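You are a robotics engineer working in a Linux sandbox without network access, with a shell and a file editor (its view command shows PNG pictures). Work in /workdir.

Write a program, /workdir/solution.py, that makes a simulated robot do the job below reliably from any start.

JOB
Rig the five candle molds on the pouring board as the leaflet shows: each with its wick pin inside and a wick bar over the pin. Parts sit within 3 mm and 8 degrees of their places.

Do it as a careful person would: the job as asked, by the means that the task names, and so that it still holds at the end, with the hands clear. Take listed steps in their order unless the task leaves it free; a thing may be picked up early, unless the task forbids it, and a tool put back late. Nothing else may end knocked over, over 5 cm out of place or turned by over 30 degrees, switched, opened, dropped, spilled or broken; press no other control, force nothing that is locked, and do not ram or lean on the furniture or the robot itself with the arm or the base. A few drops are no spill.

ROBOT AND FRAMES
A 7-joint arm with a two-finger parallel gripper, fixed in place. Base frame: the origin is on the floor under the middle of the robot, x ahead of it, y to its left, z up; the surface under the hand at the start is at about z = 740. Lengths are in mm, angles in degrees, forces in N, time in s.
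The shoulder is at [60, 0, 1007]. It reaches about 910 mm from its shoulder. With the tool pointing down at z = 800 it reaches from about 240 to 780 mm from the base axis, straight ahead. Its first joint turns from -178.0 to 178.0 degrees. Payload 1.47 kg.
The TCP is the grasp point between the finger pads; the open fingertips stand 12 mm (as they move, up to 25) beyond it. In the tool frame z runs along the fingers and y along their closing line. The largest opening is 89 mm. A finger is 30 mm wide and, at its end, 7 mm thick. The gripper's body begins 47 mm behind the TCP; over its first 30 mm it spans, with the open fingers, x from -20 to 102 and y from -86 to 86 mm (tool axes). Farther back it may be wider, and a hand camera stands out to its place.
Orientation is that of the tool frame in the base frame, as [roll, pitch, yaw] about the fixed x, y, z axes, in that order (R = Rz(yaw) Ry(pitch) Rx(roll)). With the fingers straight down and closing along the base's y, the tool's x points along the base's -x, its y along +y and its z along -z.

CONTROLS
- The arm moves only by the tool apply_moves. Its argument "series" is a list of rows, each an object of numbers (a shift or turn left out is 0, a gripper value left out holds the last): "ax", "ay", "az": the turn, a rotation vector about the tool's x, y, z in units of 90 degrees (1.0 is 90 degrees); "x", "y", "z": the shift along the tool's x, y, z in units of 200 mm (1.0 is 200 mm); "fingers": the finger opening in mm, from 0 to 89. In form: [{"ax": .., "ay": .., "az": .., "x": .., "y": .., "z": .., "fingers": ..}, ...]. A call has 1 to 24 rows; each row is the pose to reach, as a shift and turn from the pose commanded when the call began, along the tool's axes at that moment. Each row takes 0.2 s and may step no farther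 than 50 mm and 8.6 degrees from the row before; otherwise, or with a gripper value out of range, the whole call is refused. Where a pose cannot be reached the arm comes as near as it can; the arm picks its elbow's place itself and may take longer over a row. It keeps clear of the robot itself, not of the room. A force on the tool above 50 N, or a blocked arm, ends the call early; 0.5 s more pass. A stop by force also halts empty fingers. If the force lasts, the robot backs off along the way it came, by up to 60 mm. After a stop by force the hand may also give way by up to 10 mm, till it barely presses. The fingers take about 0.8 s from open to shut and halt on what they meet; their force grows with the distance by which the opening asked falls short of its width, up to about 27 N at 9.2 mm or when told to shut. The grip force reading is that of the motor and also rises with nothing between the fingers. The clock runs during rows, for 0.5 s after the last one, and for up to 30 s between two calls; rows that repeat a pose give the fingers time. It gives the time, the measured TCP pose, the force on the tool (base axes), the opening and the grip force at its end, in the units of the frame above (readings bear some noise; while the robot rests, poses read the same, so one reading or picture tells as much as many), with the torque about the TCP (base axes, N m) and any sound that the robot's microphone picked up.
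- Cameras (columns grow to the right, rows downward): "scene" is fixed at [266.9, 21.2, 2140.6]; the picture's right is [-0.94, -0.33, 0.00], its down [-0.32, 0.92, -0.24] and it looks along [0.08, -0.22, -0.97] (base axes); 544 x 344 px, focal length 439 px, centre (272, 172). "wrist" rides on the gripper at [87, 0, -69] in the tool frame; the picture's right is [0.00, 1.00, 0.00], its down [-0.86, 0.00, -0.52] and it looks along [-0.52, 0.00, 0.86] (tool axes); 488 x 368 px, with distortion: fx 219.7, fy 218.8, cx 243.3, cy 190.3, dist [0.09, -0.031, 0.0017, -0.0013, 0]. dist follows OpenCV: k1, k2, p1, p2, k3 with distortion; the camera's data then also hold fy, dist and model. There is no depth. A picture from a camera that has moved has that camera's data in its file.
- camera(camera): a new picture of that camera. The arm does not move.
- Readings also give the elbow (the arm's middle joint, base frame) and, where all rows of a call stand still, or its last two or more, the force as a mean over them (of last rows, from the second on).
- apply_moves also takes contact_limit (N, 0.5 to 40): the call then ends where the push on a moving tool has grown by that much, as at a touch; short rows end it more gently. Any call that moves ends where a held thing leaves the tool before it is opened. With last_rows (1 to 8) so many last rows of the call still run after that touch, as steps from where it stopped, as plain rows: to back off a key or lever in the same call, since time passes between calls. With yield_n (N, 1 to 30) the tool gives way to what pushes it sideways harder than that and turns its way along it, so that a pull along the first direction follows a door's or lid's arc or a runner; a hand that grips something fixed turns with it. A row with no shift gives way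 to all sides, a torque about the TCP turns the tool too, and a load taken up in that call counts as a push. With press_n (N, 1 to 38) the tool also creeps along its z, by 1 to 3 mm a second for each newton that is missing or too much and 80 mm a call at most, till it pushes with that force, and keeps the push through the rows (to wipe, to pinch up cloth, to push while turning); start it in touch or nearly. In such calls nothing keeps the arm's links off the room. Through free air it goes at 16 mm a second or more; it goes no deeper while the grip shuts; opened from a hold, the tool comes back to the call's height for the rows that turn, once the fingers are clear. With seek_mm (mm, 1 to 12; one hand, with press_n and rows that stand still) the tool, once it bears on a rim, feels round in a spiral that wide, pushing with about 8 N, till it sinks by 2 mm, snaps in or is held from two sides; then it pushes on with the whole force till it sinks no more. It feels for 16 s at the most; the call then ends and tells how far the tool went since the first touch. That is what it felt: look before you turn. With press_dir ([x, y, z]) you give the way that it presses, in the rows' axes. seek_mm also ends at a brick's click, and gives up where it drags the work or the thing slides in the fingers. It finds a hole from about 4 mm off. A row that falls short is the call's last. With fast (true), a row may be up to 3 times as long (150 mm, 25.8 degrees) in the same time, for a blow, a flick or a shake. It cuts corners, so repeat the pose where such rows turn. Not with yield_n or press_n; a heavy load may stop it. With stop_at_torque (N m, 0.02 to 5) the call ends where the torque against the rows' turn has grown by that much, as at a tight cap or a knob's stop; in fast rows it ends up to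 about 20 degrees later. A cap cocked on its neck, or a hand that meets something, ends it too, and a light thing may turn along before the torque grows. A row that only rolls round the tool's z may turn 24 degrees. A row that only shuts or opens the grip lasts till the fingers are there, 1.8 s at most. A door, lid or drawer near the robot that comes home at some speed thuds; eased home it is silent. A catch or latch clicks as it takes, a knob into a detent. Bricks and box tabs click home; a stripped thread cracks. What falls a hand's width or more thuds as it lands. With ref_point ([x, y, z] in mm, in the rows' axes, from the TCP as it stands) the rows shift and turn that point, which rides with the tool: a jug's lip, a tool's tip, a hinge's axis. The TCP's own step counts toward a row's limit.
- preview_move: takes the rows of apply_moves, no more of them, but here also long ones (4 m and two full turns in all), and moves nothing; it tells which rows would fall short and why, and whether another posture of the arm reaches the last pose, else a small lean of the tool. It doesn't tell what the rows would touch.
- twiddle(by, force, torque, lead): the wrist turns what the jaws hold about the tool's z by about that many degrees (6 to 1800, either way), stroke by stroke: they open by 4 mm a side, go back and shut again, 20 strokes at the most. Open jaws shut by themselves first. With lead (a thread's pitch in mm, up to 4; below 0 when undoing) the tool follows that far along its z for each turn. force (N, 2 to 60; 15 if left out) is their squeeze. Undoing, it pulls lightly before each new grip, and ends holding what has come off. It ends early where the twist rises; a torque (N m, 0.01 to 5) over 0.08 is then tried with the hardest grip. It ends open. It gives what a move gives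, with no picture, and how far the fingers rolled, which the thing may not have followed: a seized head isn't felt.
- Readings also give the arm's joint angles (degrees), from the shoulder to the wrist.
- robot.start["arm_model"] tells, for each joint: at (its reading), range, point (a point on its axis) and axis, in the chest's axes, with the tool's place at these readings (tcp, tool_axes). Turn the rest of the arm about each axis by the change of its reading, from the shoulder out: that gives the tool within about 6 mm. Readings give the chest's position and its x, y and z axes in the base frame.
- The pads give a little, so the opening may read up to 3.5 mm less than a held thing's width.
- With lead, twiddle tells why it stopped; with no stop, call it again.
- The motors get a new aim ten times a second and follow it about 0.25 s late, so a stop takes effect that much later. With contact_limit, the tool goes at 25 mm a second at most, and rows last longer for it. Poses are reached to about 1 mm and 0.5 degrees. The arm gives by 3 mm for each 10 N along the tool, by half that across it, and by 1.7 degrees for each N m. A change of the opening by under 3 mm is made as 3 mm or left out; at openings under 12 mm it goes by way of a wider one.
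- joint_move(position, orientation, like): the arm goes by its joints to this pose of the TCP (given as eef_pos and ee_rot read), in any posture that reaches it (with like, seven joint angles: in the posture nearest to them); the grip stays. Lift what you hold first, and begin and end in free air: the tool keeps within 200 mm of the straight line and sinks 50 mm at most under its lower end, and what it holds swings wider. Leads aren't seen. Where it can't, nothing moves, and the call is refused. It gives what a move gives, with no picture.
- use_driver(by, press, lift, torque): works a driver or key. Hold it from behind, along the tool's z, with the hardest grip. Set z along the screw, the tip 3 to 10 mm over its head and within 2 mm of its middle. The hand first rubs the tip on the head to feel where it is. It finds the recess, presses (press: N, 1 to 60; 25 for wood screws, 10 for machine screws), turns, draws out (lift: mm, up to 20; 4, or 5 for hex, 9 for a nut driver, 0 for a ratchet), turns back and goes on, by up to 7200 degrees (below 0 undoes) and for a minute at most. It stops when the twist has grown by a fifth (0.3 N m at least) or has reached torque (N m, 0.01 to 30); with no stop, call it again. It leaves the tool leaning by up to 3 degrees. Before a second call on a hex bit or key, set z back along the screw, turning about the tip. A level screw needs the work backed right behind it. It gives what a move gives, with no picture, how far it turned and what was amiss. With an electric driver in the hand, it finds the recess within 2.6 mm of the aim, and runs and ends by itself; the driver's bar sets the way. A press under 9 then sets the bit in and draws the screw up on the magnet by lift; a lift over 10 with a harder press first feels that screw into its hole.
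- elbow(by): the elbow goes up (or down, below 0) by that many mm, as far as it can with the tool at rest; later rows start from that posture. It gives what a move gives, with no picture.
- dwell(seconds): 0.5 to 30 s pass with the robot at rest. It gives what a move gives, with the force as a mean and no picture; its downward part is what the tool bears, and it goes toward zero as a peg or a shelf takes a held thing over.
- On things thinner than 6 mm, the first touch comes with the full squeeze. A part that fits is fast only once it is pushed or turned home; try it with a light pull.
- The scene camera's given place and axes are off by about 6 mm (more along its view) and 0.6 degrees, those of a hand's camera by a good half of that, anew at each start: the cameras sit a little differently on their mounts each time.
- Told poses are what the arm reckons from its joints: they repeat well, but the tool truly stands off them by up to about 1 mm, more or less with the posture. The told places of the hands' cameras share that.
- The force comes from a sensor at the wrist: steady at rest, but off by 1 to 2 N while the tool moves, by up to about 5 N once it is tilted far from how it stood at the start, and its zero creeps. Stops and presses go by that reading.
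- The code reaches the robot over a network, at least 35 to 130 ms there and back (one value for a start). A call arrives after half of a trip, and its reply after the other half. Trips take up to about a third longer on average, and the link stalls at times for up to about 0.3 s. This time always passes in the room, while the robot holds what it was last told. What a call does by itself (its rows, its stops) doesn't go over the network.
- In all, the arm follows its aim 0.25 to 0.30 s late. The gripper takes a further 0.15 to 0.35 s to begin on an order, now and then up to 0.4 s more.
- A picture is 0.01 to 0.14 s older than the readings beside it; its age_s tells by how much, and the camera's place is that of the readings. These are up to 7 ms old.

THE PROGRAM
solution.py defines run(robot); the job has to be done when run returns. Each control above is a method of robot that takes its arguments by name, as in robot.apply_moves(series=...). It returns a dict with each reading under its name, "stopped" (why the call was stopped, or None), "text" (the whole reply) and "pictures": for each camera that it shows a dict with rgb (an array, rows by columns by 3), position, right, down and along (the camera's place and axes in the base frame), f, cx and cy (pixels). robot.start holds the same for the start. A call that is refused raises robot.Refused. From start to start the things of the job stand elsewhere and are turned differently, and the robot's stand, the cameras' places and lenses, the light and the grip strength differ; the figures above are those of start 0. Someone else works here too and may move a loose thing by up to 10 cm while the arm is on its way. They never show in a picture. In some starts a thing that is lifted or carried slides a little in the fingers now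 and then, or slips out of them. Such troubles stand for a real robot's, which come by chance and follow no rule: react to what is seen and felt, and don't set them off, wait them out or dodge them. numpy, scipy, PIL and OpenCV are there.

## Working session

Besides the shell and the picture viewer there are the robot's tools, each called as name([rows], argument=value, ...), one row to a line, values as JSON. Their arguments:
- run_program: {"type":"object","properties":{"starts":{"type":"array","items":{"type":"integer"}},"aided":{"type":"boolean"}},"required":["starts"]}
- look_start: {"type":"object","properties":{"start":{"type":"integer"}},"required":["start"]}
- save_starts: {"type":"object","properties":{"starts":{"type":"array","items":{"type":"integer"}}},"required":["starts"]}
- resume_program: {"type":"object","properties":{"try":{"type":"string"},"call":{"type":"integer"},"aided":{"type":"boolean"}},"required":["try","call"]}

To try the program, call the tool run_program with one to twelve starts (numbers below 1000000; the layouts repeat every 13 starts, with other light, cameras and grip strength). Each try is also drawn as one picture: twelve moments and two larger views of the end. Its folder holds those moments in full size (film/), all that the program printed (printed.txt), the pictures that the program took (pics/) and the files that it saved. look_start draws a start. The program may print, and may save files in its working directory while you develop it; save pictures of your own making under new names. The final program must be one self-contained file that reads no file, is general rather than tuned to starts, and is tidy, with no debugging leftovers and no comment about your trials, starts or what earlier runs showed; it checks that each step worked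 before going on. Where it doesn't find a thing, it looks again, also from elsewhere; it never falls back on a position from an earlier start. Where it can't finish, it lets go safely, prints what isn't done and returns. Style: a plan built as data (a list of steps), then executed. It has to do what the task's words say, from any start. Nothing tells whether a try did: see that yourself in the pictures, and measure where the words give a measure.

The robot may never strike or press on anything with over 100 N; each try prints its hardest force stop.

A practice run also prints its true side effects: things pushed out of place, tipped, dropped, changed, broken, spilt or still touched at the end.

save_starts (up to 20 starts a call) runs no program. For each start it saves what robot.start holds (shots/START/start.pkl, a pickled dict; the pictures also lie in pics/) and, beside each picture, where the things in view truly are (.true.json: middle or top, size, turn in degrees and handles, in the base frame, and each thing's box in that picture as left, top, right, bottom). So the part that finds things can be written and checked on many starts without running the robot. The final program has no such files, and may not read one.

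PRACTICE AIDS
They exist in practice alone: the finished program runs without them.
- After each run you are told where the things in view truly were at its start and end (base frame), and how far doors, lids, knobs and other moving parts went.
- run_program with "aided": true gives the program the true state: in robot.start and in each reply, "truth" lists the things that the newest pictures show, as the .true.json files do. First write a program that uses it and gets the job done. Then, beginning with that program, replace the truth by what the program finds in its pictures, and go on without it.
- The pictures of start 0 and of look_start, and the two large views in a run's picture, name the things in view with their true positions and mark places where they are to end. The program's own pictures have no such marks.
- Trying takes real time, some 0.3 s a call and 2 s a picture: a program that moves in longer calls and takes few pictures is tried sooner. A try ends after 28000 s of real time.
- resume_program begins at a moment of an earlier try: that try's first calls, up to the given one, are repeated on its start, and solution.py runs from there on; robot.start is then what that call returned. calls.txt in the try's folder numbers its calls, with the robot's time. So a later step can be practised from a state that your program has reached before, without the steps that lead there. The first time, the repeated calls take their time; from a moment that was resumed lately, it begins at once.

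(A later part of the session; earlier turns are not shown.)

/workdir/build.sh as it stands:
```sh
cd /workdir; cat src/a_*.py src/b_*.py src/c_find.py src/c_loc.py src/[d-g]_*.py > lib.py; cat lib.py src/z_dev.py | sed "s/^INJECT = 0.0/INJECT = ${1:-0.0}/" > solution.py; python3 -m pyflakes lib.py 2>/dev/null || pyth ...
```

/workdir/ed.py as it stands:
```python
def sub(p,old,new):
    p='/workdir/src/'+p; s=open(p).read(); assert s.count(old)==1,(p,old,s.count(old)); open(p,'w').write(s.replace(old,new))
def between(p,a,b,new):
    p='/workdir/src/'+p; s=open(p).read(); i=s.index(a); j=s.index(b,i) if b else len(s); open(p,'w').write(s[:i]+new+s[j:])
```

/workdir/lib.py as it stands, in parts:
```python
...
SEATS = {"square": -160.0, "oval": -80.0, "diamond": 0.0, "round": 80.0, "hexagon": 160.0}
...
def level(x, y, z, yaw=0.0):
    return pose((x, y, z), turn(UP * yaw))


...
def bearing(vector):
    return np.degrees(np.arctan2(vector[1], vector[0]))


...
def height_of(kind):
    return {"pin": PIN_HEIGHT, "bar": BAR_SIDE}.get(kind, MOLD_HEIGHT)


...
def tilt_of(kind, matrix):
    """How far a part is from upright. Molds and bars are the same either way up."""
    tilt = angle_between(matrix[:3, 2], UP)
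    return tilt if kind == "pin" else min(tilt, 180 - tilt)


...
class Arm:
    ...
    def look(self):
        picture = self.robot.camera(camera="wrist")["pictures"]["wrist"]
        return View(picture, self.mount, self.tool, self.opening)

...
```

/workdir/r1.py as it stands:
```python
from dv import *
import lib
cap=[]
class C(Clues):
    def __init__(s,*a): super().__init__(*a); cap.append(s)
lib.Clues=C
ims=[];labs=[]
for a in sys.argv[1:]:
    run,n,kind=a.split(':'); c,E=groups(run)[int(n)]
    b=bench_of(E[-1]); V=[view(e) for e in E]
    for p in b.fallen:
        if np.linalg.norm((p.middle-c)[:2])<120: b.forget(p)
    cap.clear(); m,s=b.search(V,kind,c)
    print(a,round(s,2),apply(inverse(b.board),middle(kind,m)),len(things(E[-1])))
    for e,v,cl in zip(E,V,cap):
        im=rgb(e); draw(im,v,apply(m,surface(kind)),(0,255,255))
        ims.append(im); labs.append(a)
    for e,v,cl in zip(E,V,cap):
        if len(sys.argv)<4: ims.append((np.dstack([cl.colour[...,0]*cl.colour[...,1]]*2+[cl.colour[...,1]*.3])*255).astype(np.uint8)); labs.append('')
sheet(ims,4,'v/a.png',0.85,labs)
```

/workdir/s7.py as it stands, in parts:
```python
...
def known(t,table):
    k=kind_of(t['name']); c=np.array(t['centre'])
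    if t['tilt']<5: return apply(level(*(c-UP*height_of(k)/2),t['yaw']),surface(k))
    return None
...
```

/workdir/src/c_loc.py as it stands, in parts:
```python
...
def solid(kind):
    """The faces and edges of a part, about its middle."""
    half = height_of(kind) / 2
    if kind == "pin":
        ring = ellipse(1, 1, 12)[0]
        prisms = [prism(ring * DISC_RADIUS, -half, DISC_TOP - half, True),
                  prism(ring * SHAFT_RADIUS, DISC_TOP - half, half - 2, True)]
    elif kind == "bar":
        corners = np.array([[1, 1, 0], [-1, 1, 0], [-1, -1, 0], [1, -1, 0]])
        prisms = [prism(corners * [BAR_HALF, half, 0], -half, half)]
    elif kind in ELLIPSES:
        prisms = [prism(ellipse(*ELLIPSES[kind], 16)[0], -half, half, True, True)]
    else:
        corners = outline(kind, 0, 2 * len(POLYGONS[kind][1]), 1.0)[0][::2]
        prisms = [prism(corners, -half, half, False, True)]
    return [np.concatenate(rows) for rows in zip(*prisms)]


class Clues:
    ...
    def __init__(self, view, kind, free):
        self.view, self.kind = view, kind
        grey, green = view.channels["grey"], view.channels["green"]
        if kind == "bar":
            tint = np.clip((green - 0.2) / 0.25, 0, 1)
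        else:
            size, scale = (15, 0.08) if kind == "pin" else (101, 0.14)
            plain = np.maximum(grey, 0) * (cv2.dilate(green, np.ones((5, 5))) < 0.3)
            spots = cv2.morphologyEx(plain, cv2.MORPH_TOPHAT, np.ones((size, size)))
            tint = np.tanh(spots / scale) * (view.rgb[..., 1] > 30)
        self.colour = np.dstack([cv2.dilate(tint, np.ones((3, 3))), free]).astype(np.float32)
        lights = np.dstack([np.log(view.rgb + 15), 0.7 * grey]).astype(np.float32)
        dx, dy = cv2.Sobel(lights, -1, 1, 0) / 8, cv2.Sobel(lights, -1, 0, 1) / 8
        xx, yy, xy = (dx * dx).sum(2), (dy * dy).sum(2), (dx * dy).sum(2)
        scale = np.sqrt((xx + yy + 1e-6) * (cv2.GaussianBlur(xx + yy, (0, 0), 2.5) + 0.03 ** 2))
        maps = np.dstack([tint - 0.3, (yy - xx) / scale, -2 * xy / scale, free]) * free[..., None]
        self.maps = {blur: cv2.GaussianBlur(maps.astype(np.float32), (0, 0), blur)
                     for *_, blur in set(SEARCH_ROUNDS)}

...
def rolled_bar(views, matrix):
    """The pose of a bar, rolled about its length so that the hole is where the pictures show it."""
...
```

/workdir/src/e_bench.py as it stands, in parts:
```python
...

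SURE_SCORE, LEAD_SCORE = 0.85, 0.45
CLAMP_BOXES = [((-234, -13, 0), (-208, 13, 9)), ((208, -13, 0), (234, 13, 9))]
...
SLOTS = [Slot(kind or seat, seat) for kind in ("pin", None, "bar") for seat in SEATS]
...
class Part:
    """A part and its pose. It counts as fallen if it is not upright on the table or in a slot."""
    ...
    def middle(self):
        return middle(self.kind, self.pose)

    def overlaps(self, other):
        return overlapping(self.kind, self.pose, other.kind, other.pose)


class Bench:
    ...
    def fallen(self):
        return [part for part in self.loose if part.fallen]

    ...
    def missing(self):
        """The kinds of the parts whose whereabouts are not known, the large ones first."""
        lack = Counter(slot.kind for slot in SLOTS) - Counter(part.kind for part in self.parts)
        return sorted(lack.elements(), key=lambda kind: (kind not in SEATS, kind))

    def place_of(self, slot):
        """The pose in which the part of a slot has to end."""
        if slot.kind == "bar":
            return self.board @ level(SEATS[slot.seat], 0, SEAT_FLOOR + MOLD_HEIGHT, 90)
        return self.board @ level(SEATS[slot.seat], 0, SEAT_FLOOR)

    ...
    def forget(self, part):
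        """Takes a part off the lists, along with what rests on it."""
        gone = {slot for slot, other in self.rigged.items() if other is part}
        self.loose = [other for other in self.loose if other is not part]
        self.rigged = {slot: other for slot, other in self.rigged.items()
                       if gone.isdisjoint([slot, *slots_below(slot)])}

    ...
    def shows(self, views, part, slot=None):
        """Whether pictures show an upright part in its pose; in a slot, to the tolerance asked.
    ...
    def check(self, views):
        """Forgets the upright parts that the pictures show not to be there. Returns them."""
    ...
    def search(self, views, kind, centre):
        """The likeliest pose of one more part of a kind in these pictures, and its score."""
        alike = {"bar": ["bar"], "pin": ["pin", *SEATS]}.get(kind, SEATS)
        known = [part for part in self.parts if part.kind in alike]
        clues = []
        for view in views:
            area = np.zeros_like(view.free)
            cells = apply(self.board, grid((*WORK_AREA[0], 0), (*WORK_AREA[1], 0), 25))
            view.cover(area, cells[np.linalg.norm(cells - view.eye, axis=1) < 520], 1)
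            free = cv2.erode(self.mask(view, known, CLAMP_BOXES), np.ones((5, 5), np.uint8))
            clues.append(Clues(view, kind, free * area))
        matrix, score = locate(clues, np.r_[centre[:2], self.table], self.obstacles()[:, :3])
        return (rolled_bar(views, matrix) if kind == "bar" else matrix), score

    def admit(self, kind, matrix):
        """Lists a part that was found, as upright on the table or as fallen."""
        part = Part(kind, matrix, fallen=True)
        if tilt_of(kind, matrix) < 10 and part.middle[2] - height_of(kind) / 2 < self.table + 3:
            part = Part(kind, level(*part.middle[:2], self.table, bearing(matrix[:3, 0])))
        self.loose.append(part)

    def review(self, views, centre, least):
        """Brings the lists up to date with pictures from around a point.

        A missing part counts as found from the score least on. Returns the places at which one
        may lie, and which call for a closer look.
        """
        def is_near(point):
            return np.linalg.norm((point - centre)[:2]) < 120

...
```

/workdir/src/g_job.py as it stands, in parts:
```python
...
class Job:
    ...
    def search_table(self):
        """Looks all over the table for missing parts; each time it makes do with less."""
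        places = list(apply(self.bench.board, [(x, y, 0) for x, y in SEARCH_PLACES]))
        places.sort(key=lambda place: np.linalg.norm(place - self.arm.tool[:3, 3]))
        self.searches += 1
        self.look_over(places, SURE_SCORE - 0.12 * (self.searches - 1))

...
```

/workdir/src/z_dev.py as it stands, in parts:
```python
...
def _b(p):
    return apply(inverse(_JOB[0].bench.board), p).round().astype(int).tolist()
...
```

View /workdir/v/a.png

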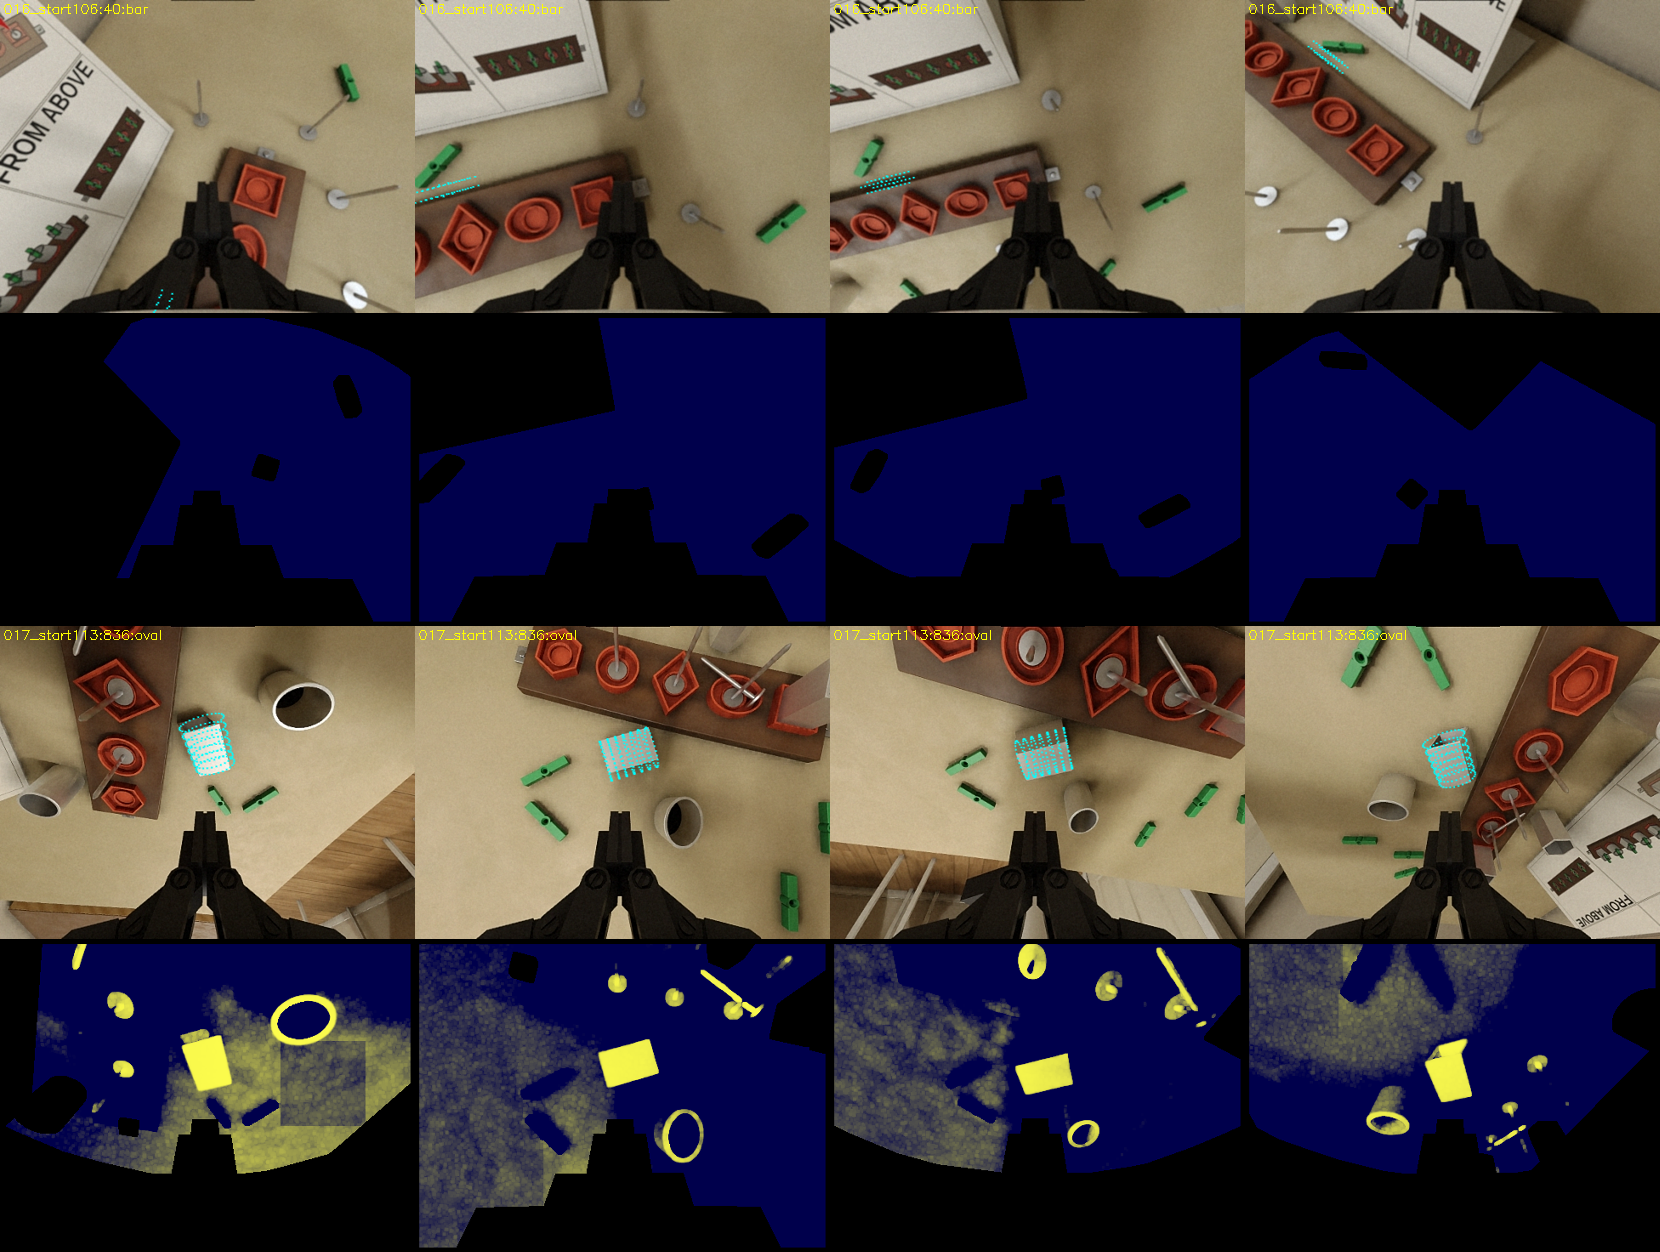

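```bash
cd /workdir; python - <<'E'
from ed import *
sub('c_loc.py','''        maps = np.dstack([tint - 0.3, (yy - xx) / scale, -2 * xy / scale, free]) * free[..., None]
''','''        if kind == "bar":
            scale /= cv2.dilate(tint, np.ones((7, 7))) + 1e-6
        maps = np.dstack([tint - 0.3, (yy - xx) / scale, -2 * xy / scale, free]) * free[..., None]
''')
sub('e_bench.py','SURE_SCORE, LEAD_SCORE = 0.85, 0.45','SURE_SCORE, LEAD_SCORE = 0.85, 0.58')
sub('g_job.py','SURE_SCORE - 0.12 *','SURE_SCORE - 0.08 *')
sub('e_bench.py','''        """The kinds of the parts whose whereabouts are not known, the large ones first."""
        lack = Counter(slot.kind for slot in SLOTS) - Counter(part.kind for part in self.parts)
        return sorted(lack.elements(), key=lambda kind: (kind not in SEATS, kind))
''','''        """The kinds of the parts whose whereabouts are not known."""
        lack = Counter(slot.kind for slot in SLOTS) - Counter(part.kind for part in self.parts)
        return sorted(lack)
''')
between('e_bench.py','    def review(self, views, centre, least):',None,'''    def find_missing(self, views, centre, least):
        """Lists the missing parts that lie near a point and score at least so much, molds first.

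        Returns the places at which others may lie, and which call for a closer look.
        """
        while True:
            finds = [self.search(views, kind, centre) for kind in self.missing]
            sure = [find for find in finds if find.trust > least and find.is_near(centre)]
            if not sure:
                return [find.middle for find in finds if find.trust > LEAD_SCORE]
            self.admit(max(sure, key=lambda find: (find.kind in SEATS, find.trust)))

    def review(self, views, centre, least):
        """Brings the lists up to date with pictures from around a point. Returns further leads."""
        for part in self.fallen:
            if part.is_near(centre):
                self.forget(part)
        for _ in range(3):
            for slot in filter(self.is_open, SLOTS):
                part = Part(slot.kind, self.place_of(slot))
                if slot.kind in self.missing and self.shows(views, part, slot):
                    self.rigged[slot] = part
            leads = self.find_missing(views, centre, least)
            if not self.check(views):
                break
        return leads
''')
sub('e_bench.py','''        """The likeliest pose of one more part of a kind in these pictures, and its score."""''','''        """The likeliest place of one more part of a kind in these pictures."""''')
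sub('e_bench.py','''        return (rolled_bar(views, matrix) if kind == "bar" else matrix), score

    def admit(self, kind, matrix):
        """Lists a part that was found, as upright on the table or as fallen."""
        part = Part(kind, matrix, fallen=True)
        if tilt_of(kind, matrix) < 10 and part.middle[2] - height_of(kind) / 2 < self.table + 3:
            part = Part(kind, level(*part.middle[:2], self.table, bearing(matrix[:3, 0])))
        self.loose.append(part)
''','''        return Part(kind, rolled_bar(views, matrix) if kind == "bar" else matrix, score)

    def admit(self, find):
        """Lists a part that was found, as upright on the table or as fallen."""
        kind, matrix, (x, y, z) = find.kind, find.pose, find.middle
        if tilt_of(kind, matrix) < 10 and z - height_of(kind) / 2 < self.table + 3:
            self.loose.append(Part(kind, level(x, y, self.table, bearing(matrix[:3, 0]))))
        else:
            self.loose.append(Part(kind, matrix, fallen=True))
''')
sub('e_bench.py','''    def overlaps(self, other):''','''    def is_near(self, point):
        return np.linalg.norm((self.middle - point)[:2]) < 120

    def overlaps(self, other):''')
E
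grep -n "\.missing\|\.search(" src/*.py r1.py r5.py dv.py; cat src/z_dev.py
```

```text
src/e_bench.py:198:            finds = [self.search(views, kind, centre) for kind in self.missing]
src/e_bench.py:212:                if slot.kind in self.missing and self.shows(views, part, slot):
src/g_job.py:86:            if self.bench.fallen or not self.bench.missing:
src/g_job.py:133:        self.doubts += [other.middle for other in gone if other.kind in bench.missing]
src/g_job.py:344:        Step("search the table", lambda: job.bench.missing and job.searches < 3, job.search_table, 9),
src/z_dev.py:58:_wrap(Job, "survey", None, lambda r, s: log("survey", s.bench.board[:3, 3].round(1), len(s.bench.loose), s.bench.missing, [_p(p) for p in s.cramped]))
src/z_dev.py:60:_wrap(Job, "look_around", lambda s, p, l: log(" around", _b(p)), lambda r, s, p, l: log("  missing", s.bench.missing, "fallen", [_p(q) for q in s.bench.fallen], "rigged", len(s.bench.rigged), "leads", [_b(q) for q in r]))
r1.py:13:    cap.clear(); m,s=b.search(V,kind,c)
r5.py:15:        for k in sorted(set(b.missing)):
r5.py:31:    t0=time.time(); m,s=b.search(V,k,c); dt=time.time()-t0


# ---- development only ----
import pickle as _pickle, sys as _sys, random as _random, time as _time, traceback as _tb
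INJECT = 0.0
_LOG, _TEXT, _JOB, _N, _S = [], [], [None], [0], dict(count=None, part=None, rnd=None)
def log(*a):
    _TEXT.append(f"[{_N[0]}] " + " ".join(str(x) for x in a))
def _b(p):
    return apply(inverse(_JOB[0].bench.board), p).round().astype(int).tolist()
def print(*a): log("PRINT", *a)
class _Robot:
    def __init__(self, robot): self._r, self.start, self.Refused, self.last = robot, robot.start, robot.Refused, robot.start
    def __getattr__(self, name):
        f = getattr(self._r, name)
        def call(**k):
            job = _JOB[0]
            if name == "apply_moves" and job.part is not None and INJECT:
                rnd = _S["rnd"] = _S["rnd"] or _random.Random(int(abs(job.bench.board[0, 3]) * 1e4))
                if _S["part"] is not job.part:
                    _S["part"] = job.part
                    _S["count"] = (rnd.randint(1, 7) if rnd.random() < .6 else rnd.randint(7, 22)) if rnd.random() < INJECT else None
                if _S["count"] is not None:
                    rows = k["series"]
                    if _S["count"] < len(rows):
                        c = _S["count"]; _S["count"] = None
                        rows = (rows + [rows[-1]] * 3)[:min(c + 3, 24)]
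                        f(**{**k, "series": [dict(r, fingers=min(job.arm.opening + 7, 89)) if i >= c else r for i, r in enumerate(rows)]})
                        r = f(series=[dict(fingers=0.0)] * 2); _N[0] += 2; self.last = r
                        log("INJECT", job.part.kind, _b(np.array(r["eef_pos"])))
                        return dict(r, stopped="injected: the held thing left the tool")
                    _S["count"] -= len(rows)
            r = f(**k); _N[0] += 1
            if "eef_pos" in r:
                self.last = r
                if r["stopped"] and "as was asked" not in str(r["stopped"]): log("  !", r["stopped"][:70], "width", r["gripper_width"], r["ft_force"])
            if name == "joint_move": log("  unwound", np.round(r["joint angles"]), r["stopped"], r["time"])
            if name == "camera" and k["camera"] == "wrist":
                fr = _sys._getframe(2); names = []
                while fr and len(names) < 2: names.append(fr.f_code.co_name); fr = fr.f_back
                _LOG.append(dict(n=_N[0], pic=r["pictures"]["wrist"], truth=r.get("truth"), tool=job.arm.tool, opening=job.arm.opening, mount=job.arm.mount, name="<".join(names),
                                 board=job.bench and job.bench.board, leaflet=job.bench and job.bench.leaflet, reading={a: b for a, b in self.last.items() if a not in ("pictures", "truth", "arm_model")},
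                                 kind=job.part and job.part.kind, grip=job.grasp.grip if job.part else None,
                                 loose=job.bench and [(p.kind, p.pose, p.fallen) for p in job.bench.loose], rigged=job.bench and [(tuple(s), p.pose) for s, p in job.bench.rigged.items()]))
            return r
        return call
def _wrap(cls, name, before=None, after=None):
    f = getattr(cls, name)
    def g(self, *a, **k):
        if before: before(self, *a, **k)
        r = f(self, *a, **k)
        if after: after(r, self, *a, **k)
        return r
    setattr(cls, name, g)
def _p(p): return f"{p.kind}@{_b(p.middle)}" + (f" tilt{tilt_of(p.kind, p.pose):.0f}" if p.fallen else "")
_wrap(Job, "__init__", lambda s, r: _JOB.__setitem__(0, s))
_wrap(Job, "attempt", lambda s, st: log("STEP", st.name))
_wrap(Job, "survey", None, lambda r, s: log("survey", s.bench.board[:3, 3].round(1), len(s.bench.loose), s.bench.missing, [_p(p) for p in s.cramped]))
_wrap(Job, "pick", lambda s, p, g, sl=None: log(" pick", _p(p), s.arm.coordinates(g.tool)[3:].round(), round(g.width), g.snug), lambda r, s, *a: log("  closed", s.grasp.width))
_wrap(Job, "look_around", lambda s, p, l: log(" around", _b(p)), lambda r, s, p, l: log("  missing", s.bench.missing, "fallen", [_p(q) for q in s.bench.fallen], "rigged", len(s.bench.rigged), "leads", [_b(q) for q in r]))
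_wrap(Job, "lower", None, lambda r, s, *a: log("  lower", round(r, 1), s.arm.coordinates(s.arm.tool)[3:].round(), s.arm.reading["ft_force"]))
_wrap(Bench, "search", None, lambda r, s, v, k, c: log("  search", k, len(v), round(r[1], 2), _b(middle(k, r[0])), round(tilt_of(k, r[0]))))
_wrap(Bench, "check", None, lambda r, s, v: r and log("  gone", [_p(p) for p in r]))
_fh = fit_held
def fit_held(view, kind, expected):
    f = _fh(view, kind, expected); d = (f.pose - expected)[:3, 3]
    if f.support < .55 or abs(d).max() > 2.5: log("  held", round(f.support, 2), d.round(1))
    return f
_run = run
def run(robot):
    try:
        _run(_Robot(robot))
    finally:
        open("log.txt", "w").write("\n".join(_TEXT) + "\n")
        for e in _LOG: e["pic"] = {k: v for k, v in e["pic"].items() if k != "rgb"}
        _pickle.dump(_LOG, open("log.pkl", "wb"))
        _sys.stdout.write("\n".join(t[:110] for t in _TEXT if "PRINT" in t or "INJECT" in t)[-700:] + "\n")
```

```bash
cd /workdir; cat src/f_plan.py
```

```text
# ------------------------------------------------------------------------------------------------
# Choosing grasps and ways
# ------------------------------------------------------------------------------------------------

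# tool is where the fingers close, grip the pose of the tool in the frame of the part once it is
# held. A grasp that is not snug lets the part turn in the fingers, so it only serves to bring the
# part to a free spot.
Grasp = namedtuple("Grasp", "tool grip width opening snug")
SNUG_DIRECTIONS = {"bar": (0, 90, 180, 270), "oval": (90, 270), "round": (), "pin": (),
                   **{shape: faces for shape, (_, faces) in POLYGONS.items()}}
LEANS = (0, 10, -10, 20, -20, 30, -30, 40, 50, 60)
SLIDES = (0, 9, -9, 15, -15, 24, -24, 33, -33)
VIEW_ANGLES = [(0, 35), (-90, -8), (0, -8), (90, -8), (-55, 50), (55, 50), (0, 55), (-45, -8), (45, -8),
               (-50, 30), (50, 30), (-90, 20), (90, 20), (0, 15), (-35, 55), (35, 55), (0, 65)]
TIP_GAP, CARRY, RELEASE = 3.0, 128.0, 9.0
REGRASP_COST, LYING_COST = 12.0, 50.0


def lowest(tool, opening):
    """The height of the lowest corner of the fingertips."""
    return apply(tool, box_corners((-15, -opening / 2 - 7, 0),
                                   (15, opening / 2 + 7, fingertip(opening))))[:, 2].min()


def distances(points, boxes):
    """How far each point is from the nearest of several boxes."""
    low, high = np.array(boxes).transpose(1, 0, 2)[:, :, None]
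    return np.sqrt((np.maximum(np.maximum(low - points, points - high), 0) ** 2).sum(2).min(0))


def carried(kind, grasp):
    """Points on a held part, in the tool frame."""
    return apply(inverse(grasp.grip), surface(kind))


def variants(kind, matrix):
    """The poses of a part that look the same as this one."""
    return [matrix @ level(0, 0, 0, yaw) for yaw in range(0, 360, SYMMETRY[kind] or 15)]


def closings(part):
    """The lines along which the fingers can close on a part: direction, snugness and cost."""
    kind, axes = part.kind, part.pose[:3, :3]
    length = axes[:, long_axis(kind)]
    sides = [axes @ heading(angle) for angle in SNUG_DIRECTIONS[kind]]
    found = [(face, True, (face[2] / 0.18) ** 2 + 3 * abs(face @ length))
             for face in [*sides, axes[:, 2], -axes[:, 2]] if abs(face[2]) < 0.37]
    for direction in heading(bearing(length) + np.arange(0, 360, 15.0)):
        askew = abs(direction @ length)
        if askew < (0.72 if kind == "pin" else 0.51):
            found.append((direction, not sides, 4.0 * bool(sides) + 16 * askew ** 2))
    return found


def make_grasp(part, closing, lean, slide, rise, table):
    """A grasp that opens just to the part's span, and how far its pads reach over the part."""
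    kind, length = part.kind, part.pose[:3, long_axis(part.kind)]
    ahead = unit(np.cross(UP, closing))
    axes = np.c_[ahead, closing, np.cross(ahead, closing)] @ turn([0, lean, 0])
    endwise = abs(closing @ length) > 0.9
    centre, upper = {"pin": (36, 28), "bar": (BAR_SIDE / 2, 0)}.get(kind, (32.5, 32.5 - BITE))
    anchor = apply(part.pose, UP * (centre + upper * part.pose[2, 2]))
    if endwise and kind != "bar":
        # A lying mold can be taken by the near side of its rims, a lying pin by that of its disc.
        anchor = apply(part.pose, UP * (DISC_TOP / 2 if kind == "pin" else centre)) - 17.5 * axes[:, 2]
    anchor += slide * (length if abs(length @ ahead) > 0.5 else ahead)
    # The fingers swing a part that lies askew into line with their pads.
    swing = wrap(bearing(ahead) - bearing(length), 180) * (not endwise and abs(length[2]) < 0.5)
    held = level(*anchor, swing) @ shifted(part.pose, -anchor)

    def span(matrix):
        x, y, z = ((apply(matrix, surface(kind)) - anchor) @ axes).T
        return 2 * abs(y[(abs(x) < 18) & (z < BITE + 2)]).max(initial=1)

    width = min(span(held), 89)
    tool = pose(anchor - axes[:, 2] * (fingertip(width) - BITE), axes)
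    floor = max(table, part.points[:, 2].min()) + TIP_GAP
    tool = shifted(tool, UP * (max(floor - lowest(tool, width), 0) + rise))
    grip = inverse(held) @ tool
    core = surface(kind) if kind == "bar" or endwise else grid((0, 0, 0), UP * height_of(kind), 2)
    x, _, z = apply(inverse(grip), core).T
    overlap = np.minimum(15 - abs(x), fingertip(width) - z).max()
    return Grasp(tool, grip, width, span(part.pose), False), overlap


class Planner:
    """Weighs poses of the tool by reach and by the room around the hand."""

    def __init__(self, arm, bench):
        self.arm, self.bench = arm, bench
        self.failures = []                  # poses of the tool at which a grasp came to nothing

    def room(self, tool, opening, obstacles, held=None):
        """The least distance from the hand, the forearm and a held part to anything else."""
        boxes = finger_boxes(opening) + HAND_BOXES
        if held is not None:
            boxes.append((held.min(0), held.max(0)))
        local = apply(inverse(tool), obstacles[:, :3])
        near = (abs(local[:, :2] - [25, 0]) < 130).all(1) & (local[:, 2] < 130)
        hand = (distances(local[near], boxes) - obstacles[near, 3]).min(initial=50)
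        elbow, wrist, _ = self.arm.posture(tool)
        links = wrist + np.outer([0, 0.2, 0.4, 0.6], elbow - wrist)
        forearm = np.linalg.norm(obstacles[::3, None, :3] - links, axis=2).min() - 75
        corners = apply(tool, HAND_CORNERS)
        table = min(corners[:, 2].min(), wrist[2] - 70) - self.bench.table
        wall = apply(inverse(self.bench.leaflet), corners)[:, 1].min() + LEAFLET_DEPTH
        return min(hand, forearm, table, wall)

    def raised(self, tool, held=None):
        """The pose straight above at which hand and held part pass over everything."""
        points = HAND_CORNERS if held is None else np.r_[HAND_CORNERS, held]
        bottom = min(lowest(tool, 17.0), apply(tool, points)[:, 2].min())
        return shifted(tool, UP * max(self.bench.table + CARRY - bottom, 0))

    def cost(self, tool, opening, obstacles, held=None):
        """How awkward a pose is to go down to; infinite where it can't be done."""
        twist, *tilt = self.arm.coordinates(tool)[3:]
        if abs(twist) + 0.7 * np.linalg.norm(tilt) > 140:
            return np.inf
        spares = [self.arm.posture(each).spare for each in (tool, self.raised(tool, held))]
        room = self.room(tool, opening, obstacles) if 6 < min(spares) and max(spares) < 460 else 0
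        if room < 2:
            return np.inf
        return ((twist / 100) ** 2 + (max(40 - min(spares), max(spares) - 400, 0) / 17) ** 2
                + (max(14 - room, 0) / 4) ** 2)

    def grasps(self, part, worth=lambda cost: True):
        """Yields the ways to take a part with their costs, as long as they are worth a try."""
        obstacles = self.bench.obstacles(part)
        slides = SLIDES if part.fallen or part.kind == "bar" else (0,)
        rises = (0, 3, 6, 8, 10) if part.fallen else (0,)
        options = [(extra + (lean / 22) ** 2 + (slide / 12) ** 2 + rise / 4,
                    closing, snug, lean, slide, rise) for (closing, snug, extra), lean, slide, rise
                   in product(closings(part), LEANS, slides, rises)]
        for base, closing, snug, *shape in sorted(options, key=lambda option: option[0]):
            if not worth(base):
                return
            grasp, overlap = make_grasp(part, closing, *shape, self.bench.table)
            tool, held = grasp.tool, carried(part.kind, grasp)
            if (overlap < (3 if part.kind == "pin" else 4.5) or distances(held, HAND_BOXES).min() < 3
                    or grasp.opening > 76 or part.kind == "pin" and grasp.width > 8):
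                continue
            base += (max(8 - overlap, 0) / 2.5) ** 2 + 8 * sum(
                np.linalg.norm((tool - failed)[:3] * [150, 150, 150, 1]) < 60 for failed in self.failures)
            cost, opening = min((extra + self.cost(tool, opening, obstacles, held), opening)
                                for margin, extra in ((22, 0), (12, 1.5))
                                for opening in [min(grasp.opening + margin, 88)])
            if worth(base + cost) and cost < np.inf and self.room(tool, grasp.width, obstacles) > 1.5:
                yield base + cost, grasp._replace(opening=opening, snug=snug and not part.fallen)

    def slot_goal(self, part, grasp, slot):
        """The easiest of the poses in which a held part fills a slot, with its cost."""
        held, obstacles = carried(part.kind, grasp), self.bench.obstacles(part, slot.seat)
        return min(((self.cost(goal @ grasp.grip, grasp.width + RELEASE, obstacles, held), goal)
                    for goal in variants(part.kind, self.bench.place_of(slot))),
                   key=lambda option: option[0])

    def spots(self, part):
        """Free spots on the table in front of the board, each with a cost, the best first.

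        A fallen part goes where the arm can lean far enough both ways to stand it up.
        """
        others, found = self.bench.obstacles(part)[:, :2], []
        for place in apply(self.bench.board, grid((-440, 130, 0), (440, 290, 0), 40)):
            clear = np.linalg.norm(others - place[:2], axis=1).min()
            off = abs(np.linalg.norm((place - self.arm.shoulder)[:2]) - 520)
            if clear > 45 and off < 140:
                found.append((np.linalg.norm(place - part.middle) / 200 + (max(85 - clear, 0) / 12) ** 2
                              + part.fallen * (max(off - 30, 0) / 20) ** 2, place))
        return sorted(found, key=lambda spot: spot[0])

    def stances(self, part, grasp):
        """The leans of the tool at which a held part can be set down, each with a cost."""
        kind, found = part.kind, []
        up_x, _, up_z = grasp.grip[2, :3]
        exact = wrap(np.degrees(np.arctan2(up_x, -up_z)), 360 if kind == "pin" else 180)
        for lean in np.r_[exact, -55:80:5] if part.fallen else [exact]:
            axes = leaning(0, lean) @ grasp.grip[:3, :3].T
            # A part that is let go at a smaller tilt than this rocks upright by itself.
            share = tilt_of(kind, pose(axes=axes)) / {"pin": 12, "bar": 32}.get(kind, 6)
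            slope = 90 - angle_between(axes[:, long_axis(kind)], UP) + 7 * (kind == "pin")
            if -56 < lean < 80 and share < 1:
                found.append((6 * share ** 2 + (lean / 30) ** 2, lean))
            elif -56 < lean < 80 and abs(slope) < 8:
                found.append((LYING_COST + (lean / 30) ** 2 + (slope / 4) ** 2, lean))
        return sorted(found)[:5]

    def spot_goal(self, part, grasp, spots, bound=np.inf):
        """The easiest pose to set a held part down in, if possible upright, with its cost."""
        best, held = (bound, None), carried(part.kind, grasp)
        obstacles, table = self.bench.obstacles(part), self.bench.table
        for (extra, lean), (base, place) in product(self.stances(part, grasp), spots[:8]):
            for twist in (0, 60, -60):
                if extra + base + (twist / 100) ** 2 >= best[0]:
                    break
                tool = pose(axes=leaning(self.arm.outward(place) + twist, lean))
                points = apply(tool, held)
                gap = max(points[:, 2].min() + 2 - lowest(tool, grasp.width), 0)
                if gap < (5 if part.kind == "bar" else 2):
                    tool[:3, 3] = *(place - points.mean(0))[:2], table + gap - points[:, 2].min()
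                    cost = self.cost(tool, grasp.width + RELEASE, obstacles, held)
                    best = min(best, (extra + base + gap / 2 + cost, tool @ inverse(grasp.grip)),
                               key=lambda option: option[0])
        return best

    def best_grasp(self, part, slot=None):
        """The easiest grasp that brings a part to a slot, or else to a free spot, with its cost."""
        best, chosen, spots = np.inf, None, self.spots(part)
        detour = REGRASP_COST if slot else 0
        for cost, grasp in self.grasps(part, lambda cost: cost < best):
            if slot and grasp.snug and (rest := self.slot_goal(part, grasp, slot)[0]) < best - cost:
                best, chosen = cost + rest, grasp
            rest, goal = self.spot_goal(part, grasp, spots, best - cost - detour)
            if goal is not None:
                best, chosen = cost + detour + rest, grasp
        return best, chosen

    def effort(self, part):
        """The cost of the easiest grasp of a part."""
        best = np.inf
        for cost, grasp in self.grasps(part, lambda cost: cost < best):
            best = min(best, cost + 3 * (not grasp.snug))
        return best

    def is_cramped(self, part):
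        """Whether a loose part will be much harder to take once its turn has come."""
        empty, filled = (Bench(self.bench.board, self.bench.leaflet) for _ in range(2))
        filled.rigged = {slot: Part(slot.kind, filled.place_of(slot)) for slot in SLOTS
                         if slot.kind != "bar" or part.kind == "bar"}
        now, then = (Planner(self.arm, bench).effort(part) for bench in (empty, filled))
        return then > max(now + 2, 5)

    def viewpoints(self, point):
        """Up to four tool poses from which the camera sees a point from different sides.

        Those from which no part hides the table there come first.
        """
        obstacles, options, chosen = self.bench.obstacles(), [], []
        ground = np.r_[point[:2], self.bench.table + 8]
        around = np.concatenate([np.zeros((0, 3))] + [part.points - ground for part in self.bench.parts
                                                      if np.linalg.norm((part.middle - ground)[:2]) > 22])
        # Near the base, a steep lean would twist the wrist over.
        steepest = 35 if np.linalg.norm((point - self.arm.shoulder)[:2]) < 640 else 90
        for twist, lean in VIEW_ANGLES:
            tool = self.raised(self.arm.viewpoint(point, 260, twist, lean, 20))
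            eye = (tool @ self.arm.camera_place)[:3, 3]
            aside = np.linalg.norm(np.cross(around[around[:, 2] > 25], unit(eye - ground)), axis=1)
            if lean <= steepest and self.cost(tool, 0, obstacles) < 4.5:
                options.append((aside.min(initial=50) < 12, twist, tool, eye))
        for _, twist, tool, eye in sorted(options, key=lambda option: option[0]):
            if all(np.linalg.norm(eye - other) > 70 for *_, other in chosen):
                chosen.append((twist, tool, eye))
        return [tool for _, tool, _ in sorted(chosen[:4], key=lambda view: view[0])]

    def route(self, target, opening, held=None, into_slot=False):
        """Waypoints of a clear way from where the tool is to a pose in free air.

        The way to a slot runs beside the board, if it can, rather than over the finished work.
        """
        obstacles, start, ways = self.bench.obstacles(), self.arm.tool, []
        if into_slot:
            side = np.sign(apply(inverse(self.bench.board), start[:3, 3])[1])
            ways.append([shifted(target, 100 * side * self.bench.board[:3, 1]), target])
        ways.append([target])
        halfway = (self.arm.coordinates(start) + self.arm.coordinates(target)) / 2
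        inward = -heading(self.arm.outward(halfway[:3]))
        for back, up in ((0, 40), (70, 0), (70, 60), (150, 60), (220, 120), (-70, 60)):
            shift = np.r_[back * inward + up * UP, np.zeros(4)]
            ways.append([self.arm.from_coordinates(halfway + shift), target])
            ways.append([shifted(start, shift[:3]), shifted(target, shift[:3]), target])
        needed = min(12, *(self.room(end, opening, obstacles, held) - 1 for end in (start, target)))
        for way in ways:
            if all(2 < self.arm.posture(tool).spare < 465
                   and self.room(tool, opening, obstacles, held) > needed
                   for tool in self.arm.through(way, 25.0)):
                return way
        raise Trouble("there is no clear way")
```

```bash
cd /workdir; python - <<'E'
from ed import *
sub('z_dev.py','round(r[1], 2), _b(middle(k, r[0])), round(tilt_of(k, r[0]))','round(r.trust, 2), _b(r.middle), round(tilt_of(k, r.pose))')
import re
for f in ('r1.py','r5.py'):
    s=open(f).read()
    s=s.replace('m,s=b.search(V,kind,c)','p=b.search(V,kind,c); m,s=p.pose,p.trust').replace('m,s=b.search(V,k,c)','p=b.search(V,k,c); m,s=p.pose,p.trust')
    open(f,'w').write(s)
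E
sh build.sh 0.2; timeout 400 python r5.py bar
```

```text
bar near 34 / 34 p5 [0.97 2.06 2.16] lead 2 / 2 null [0. 0. 0.] time 1.9
    
```

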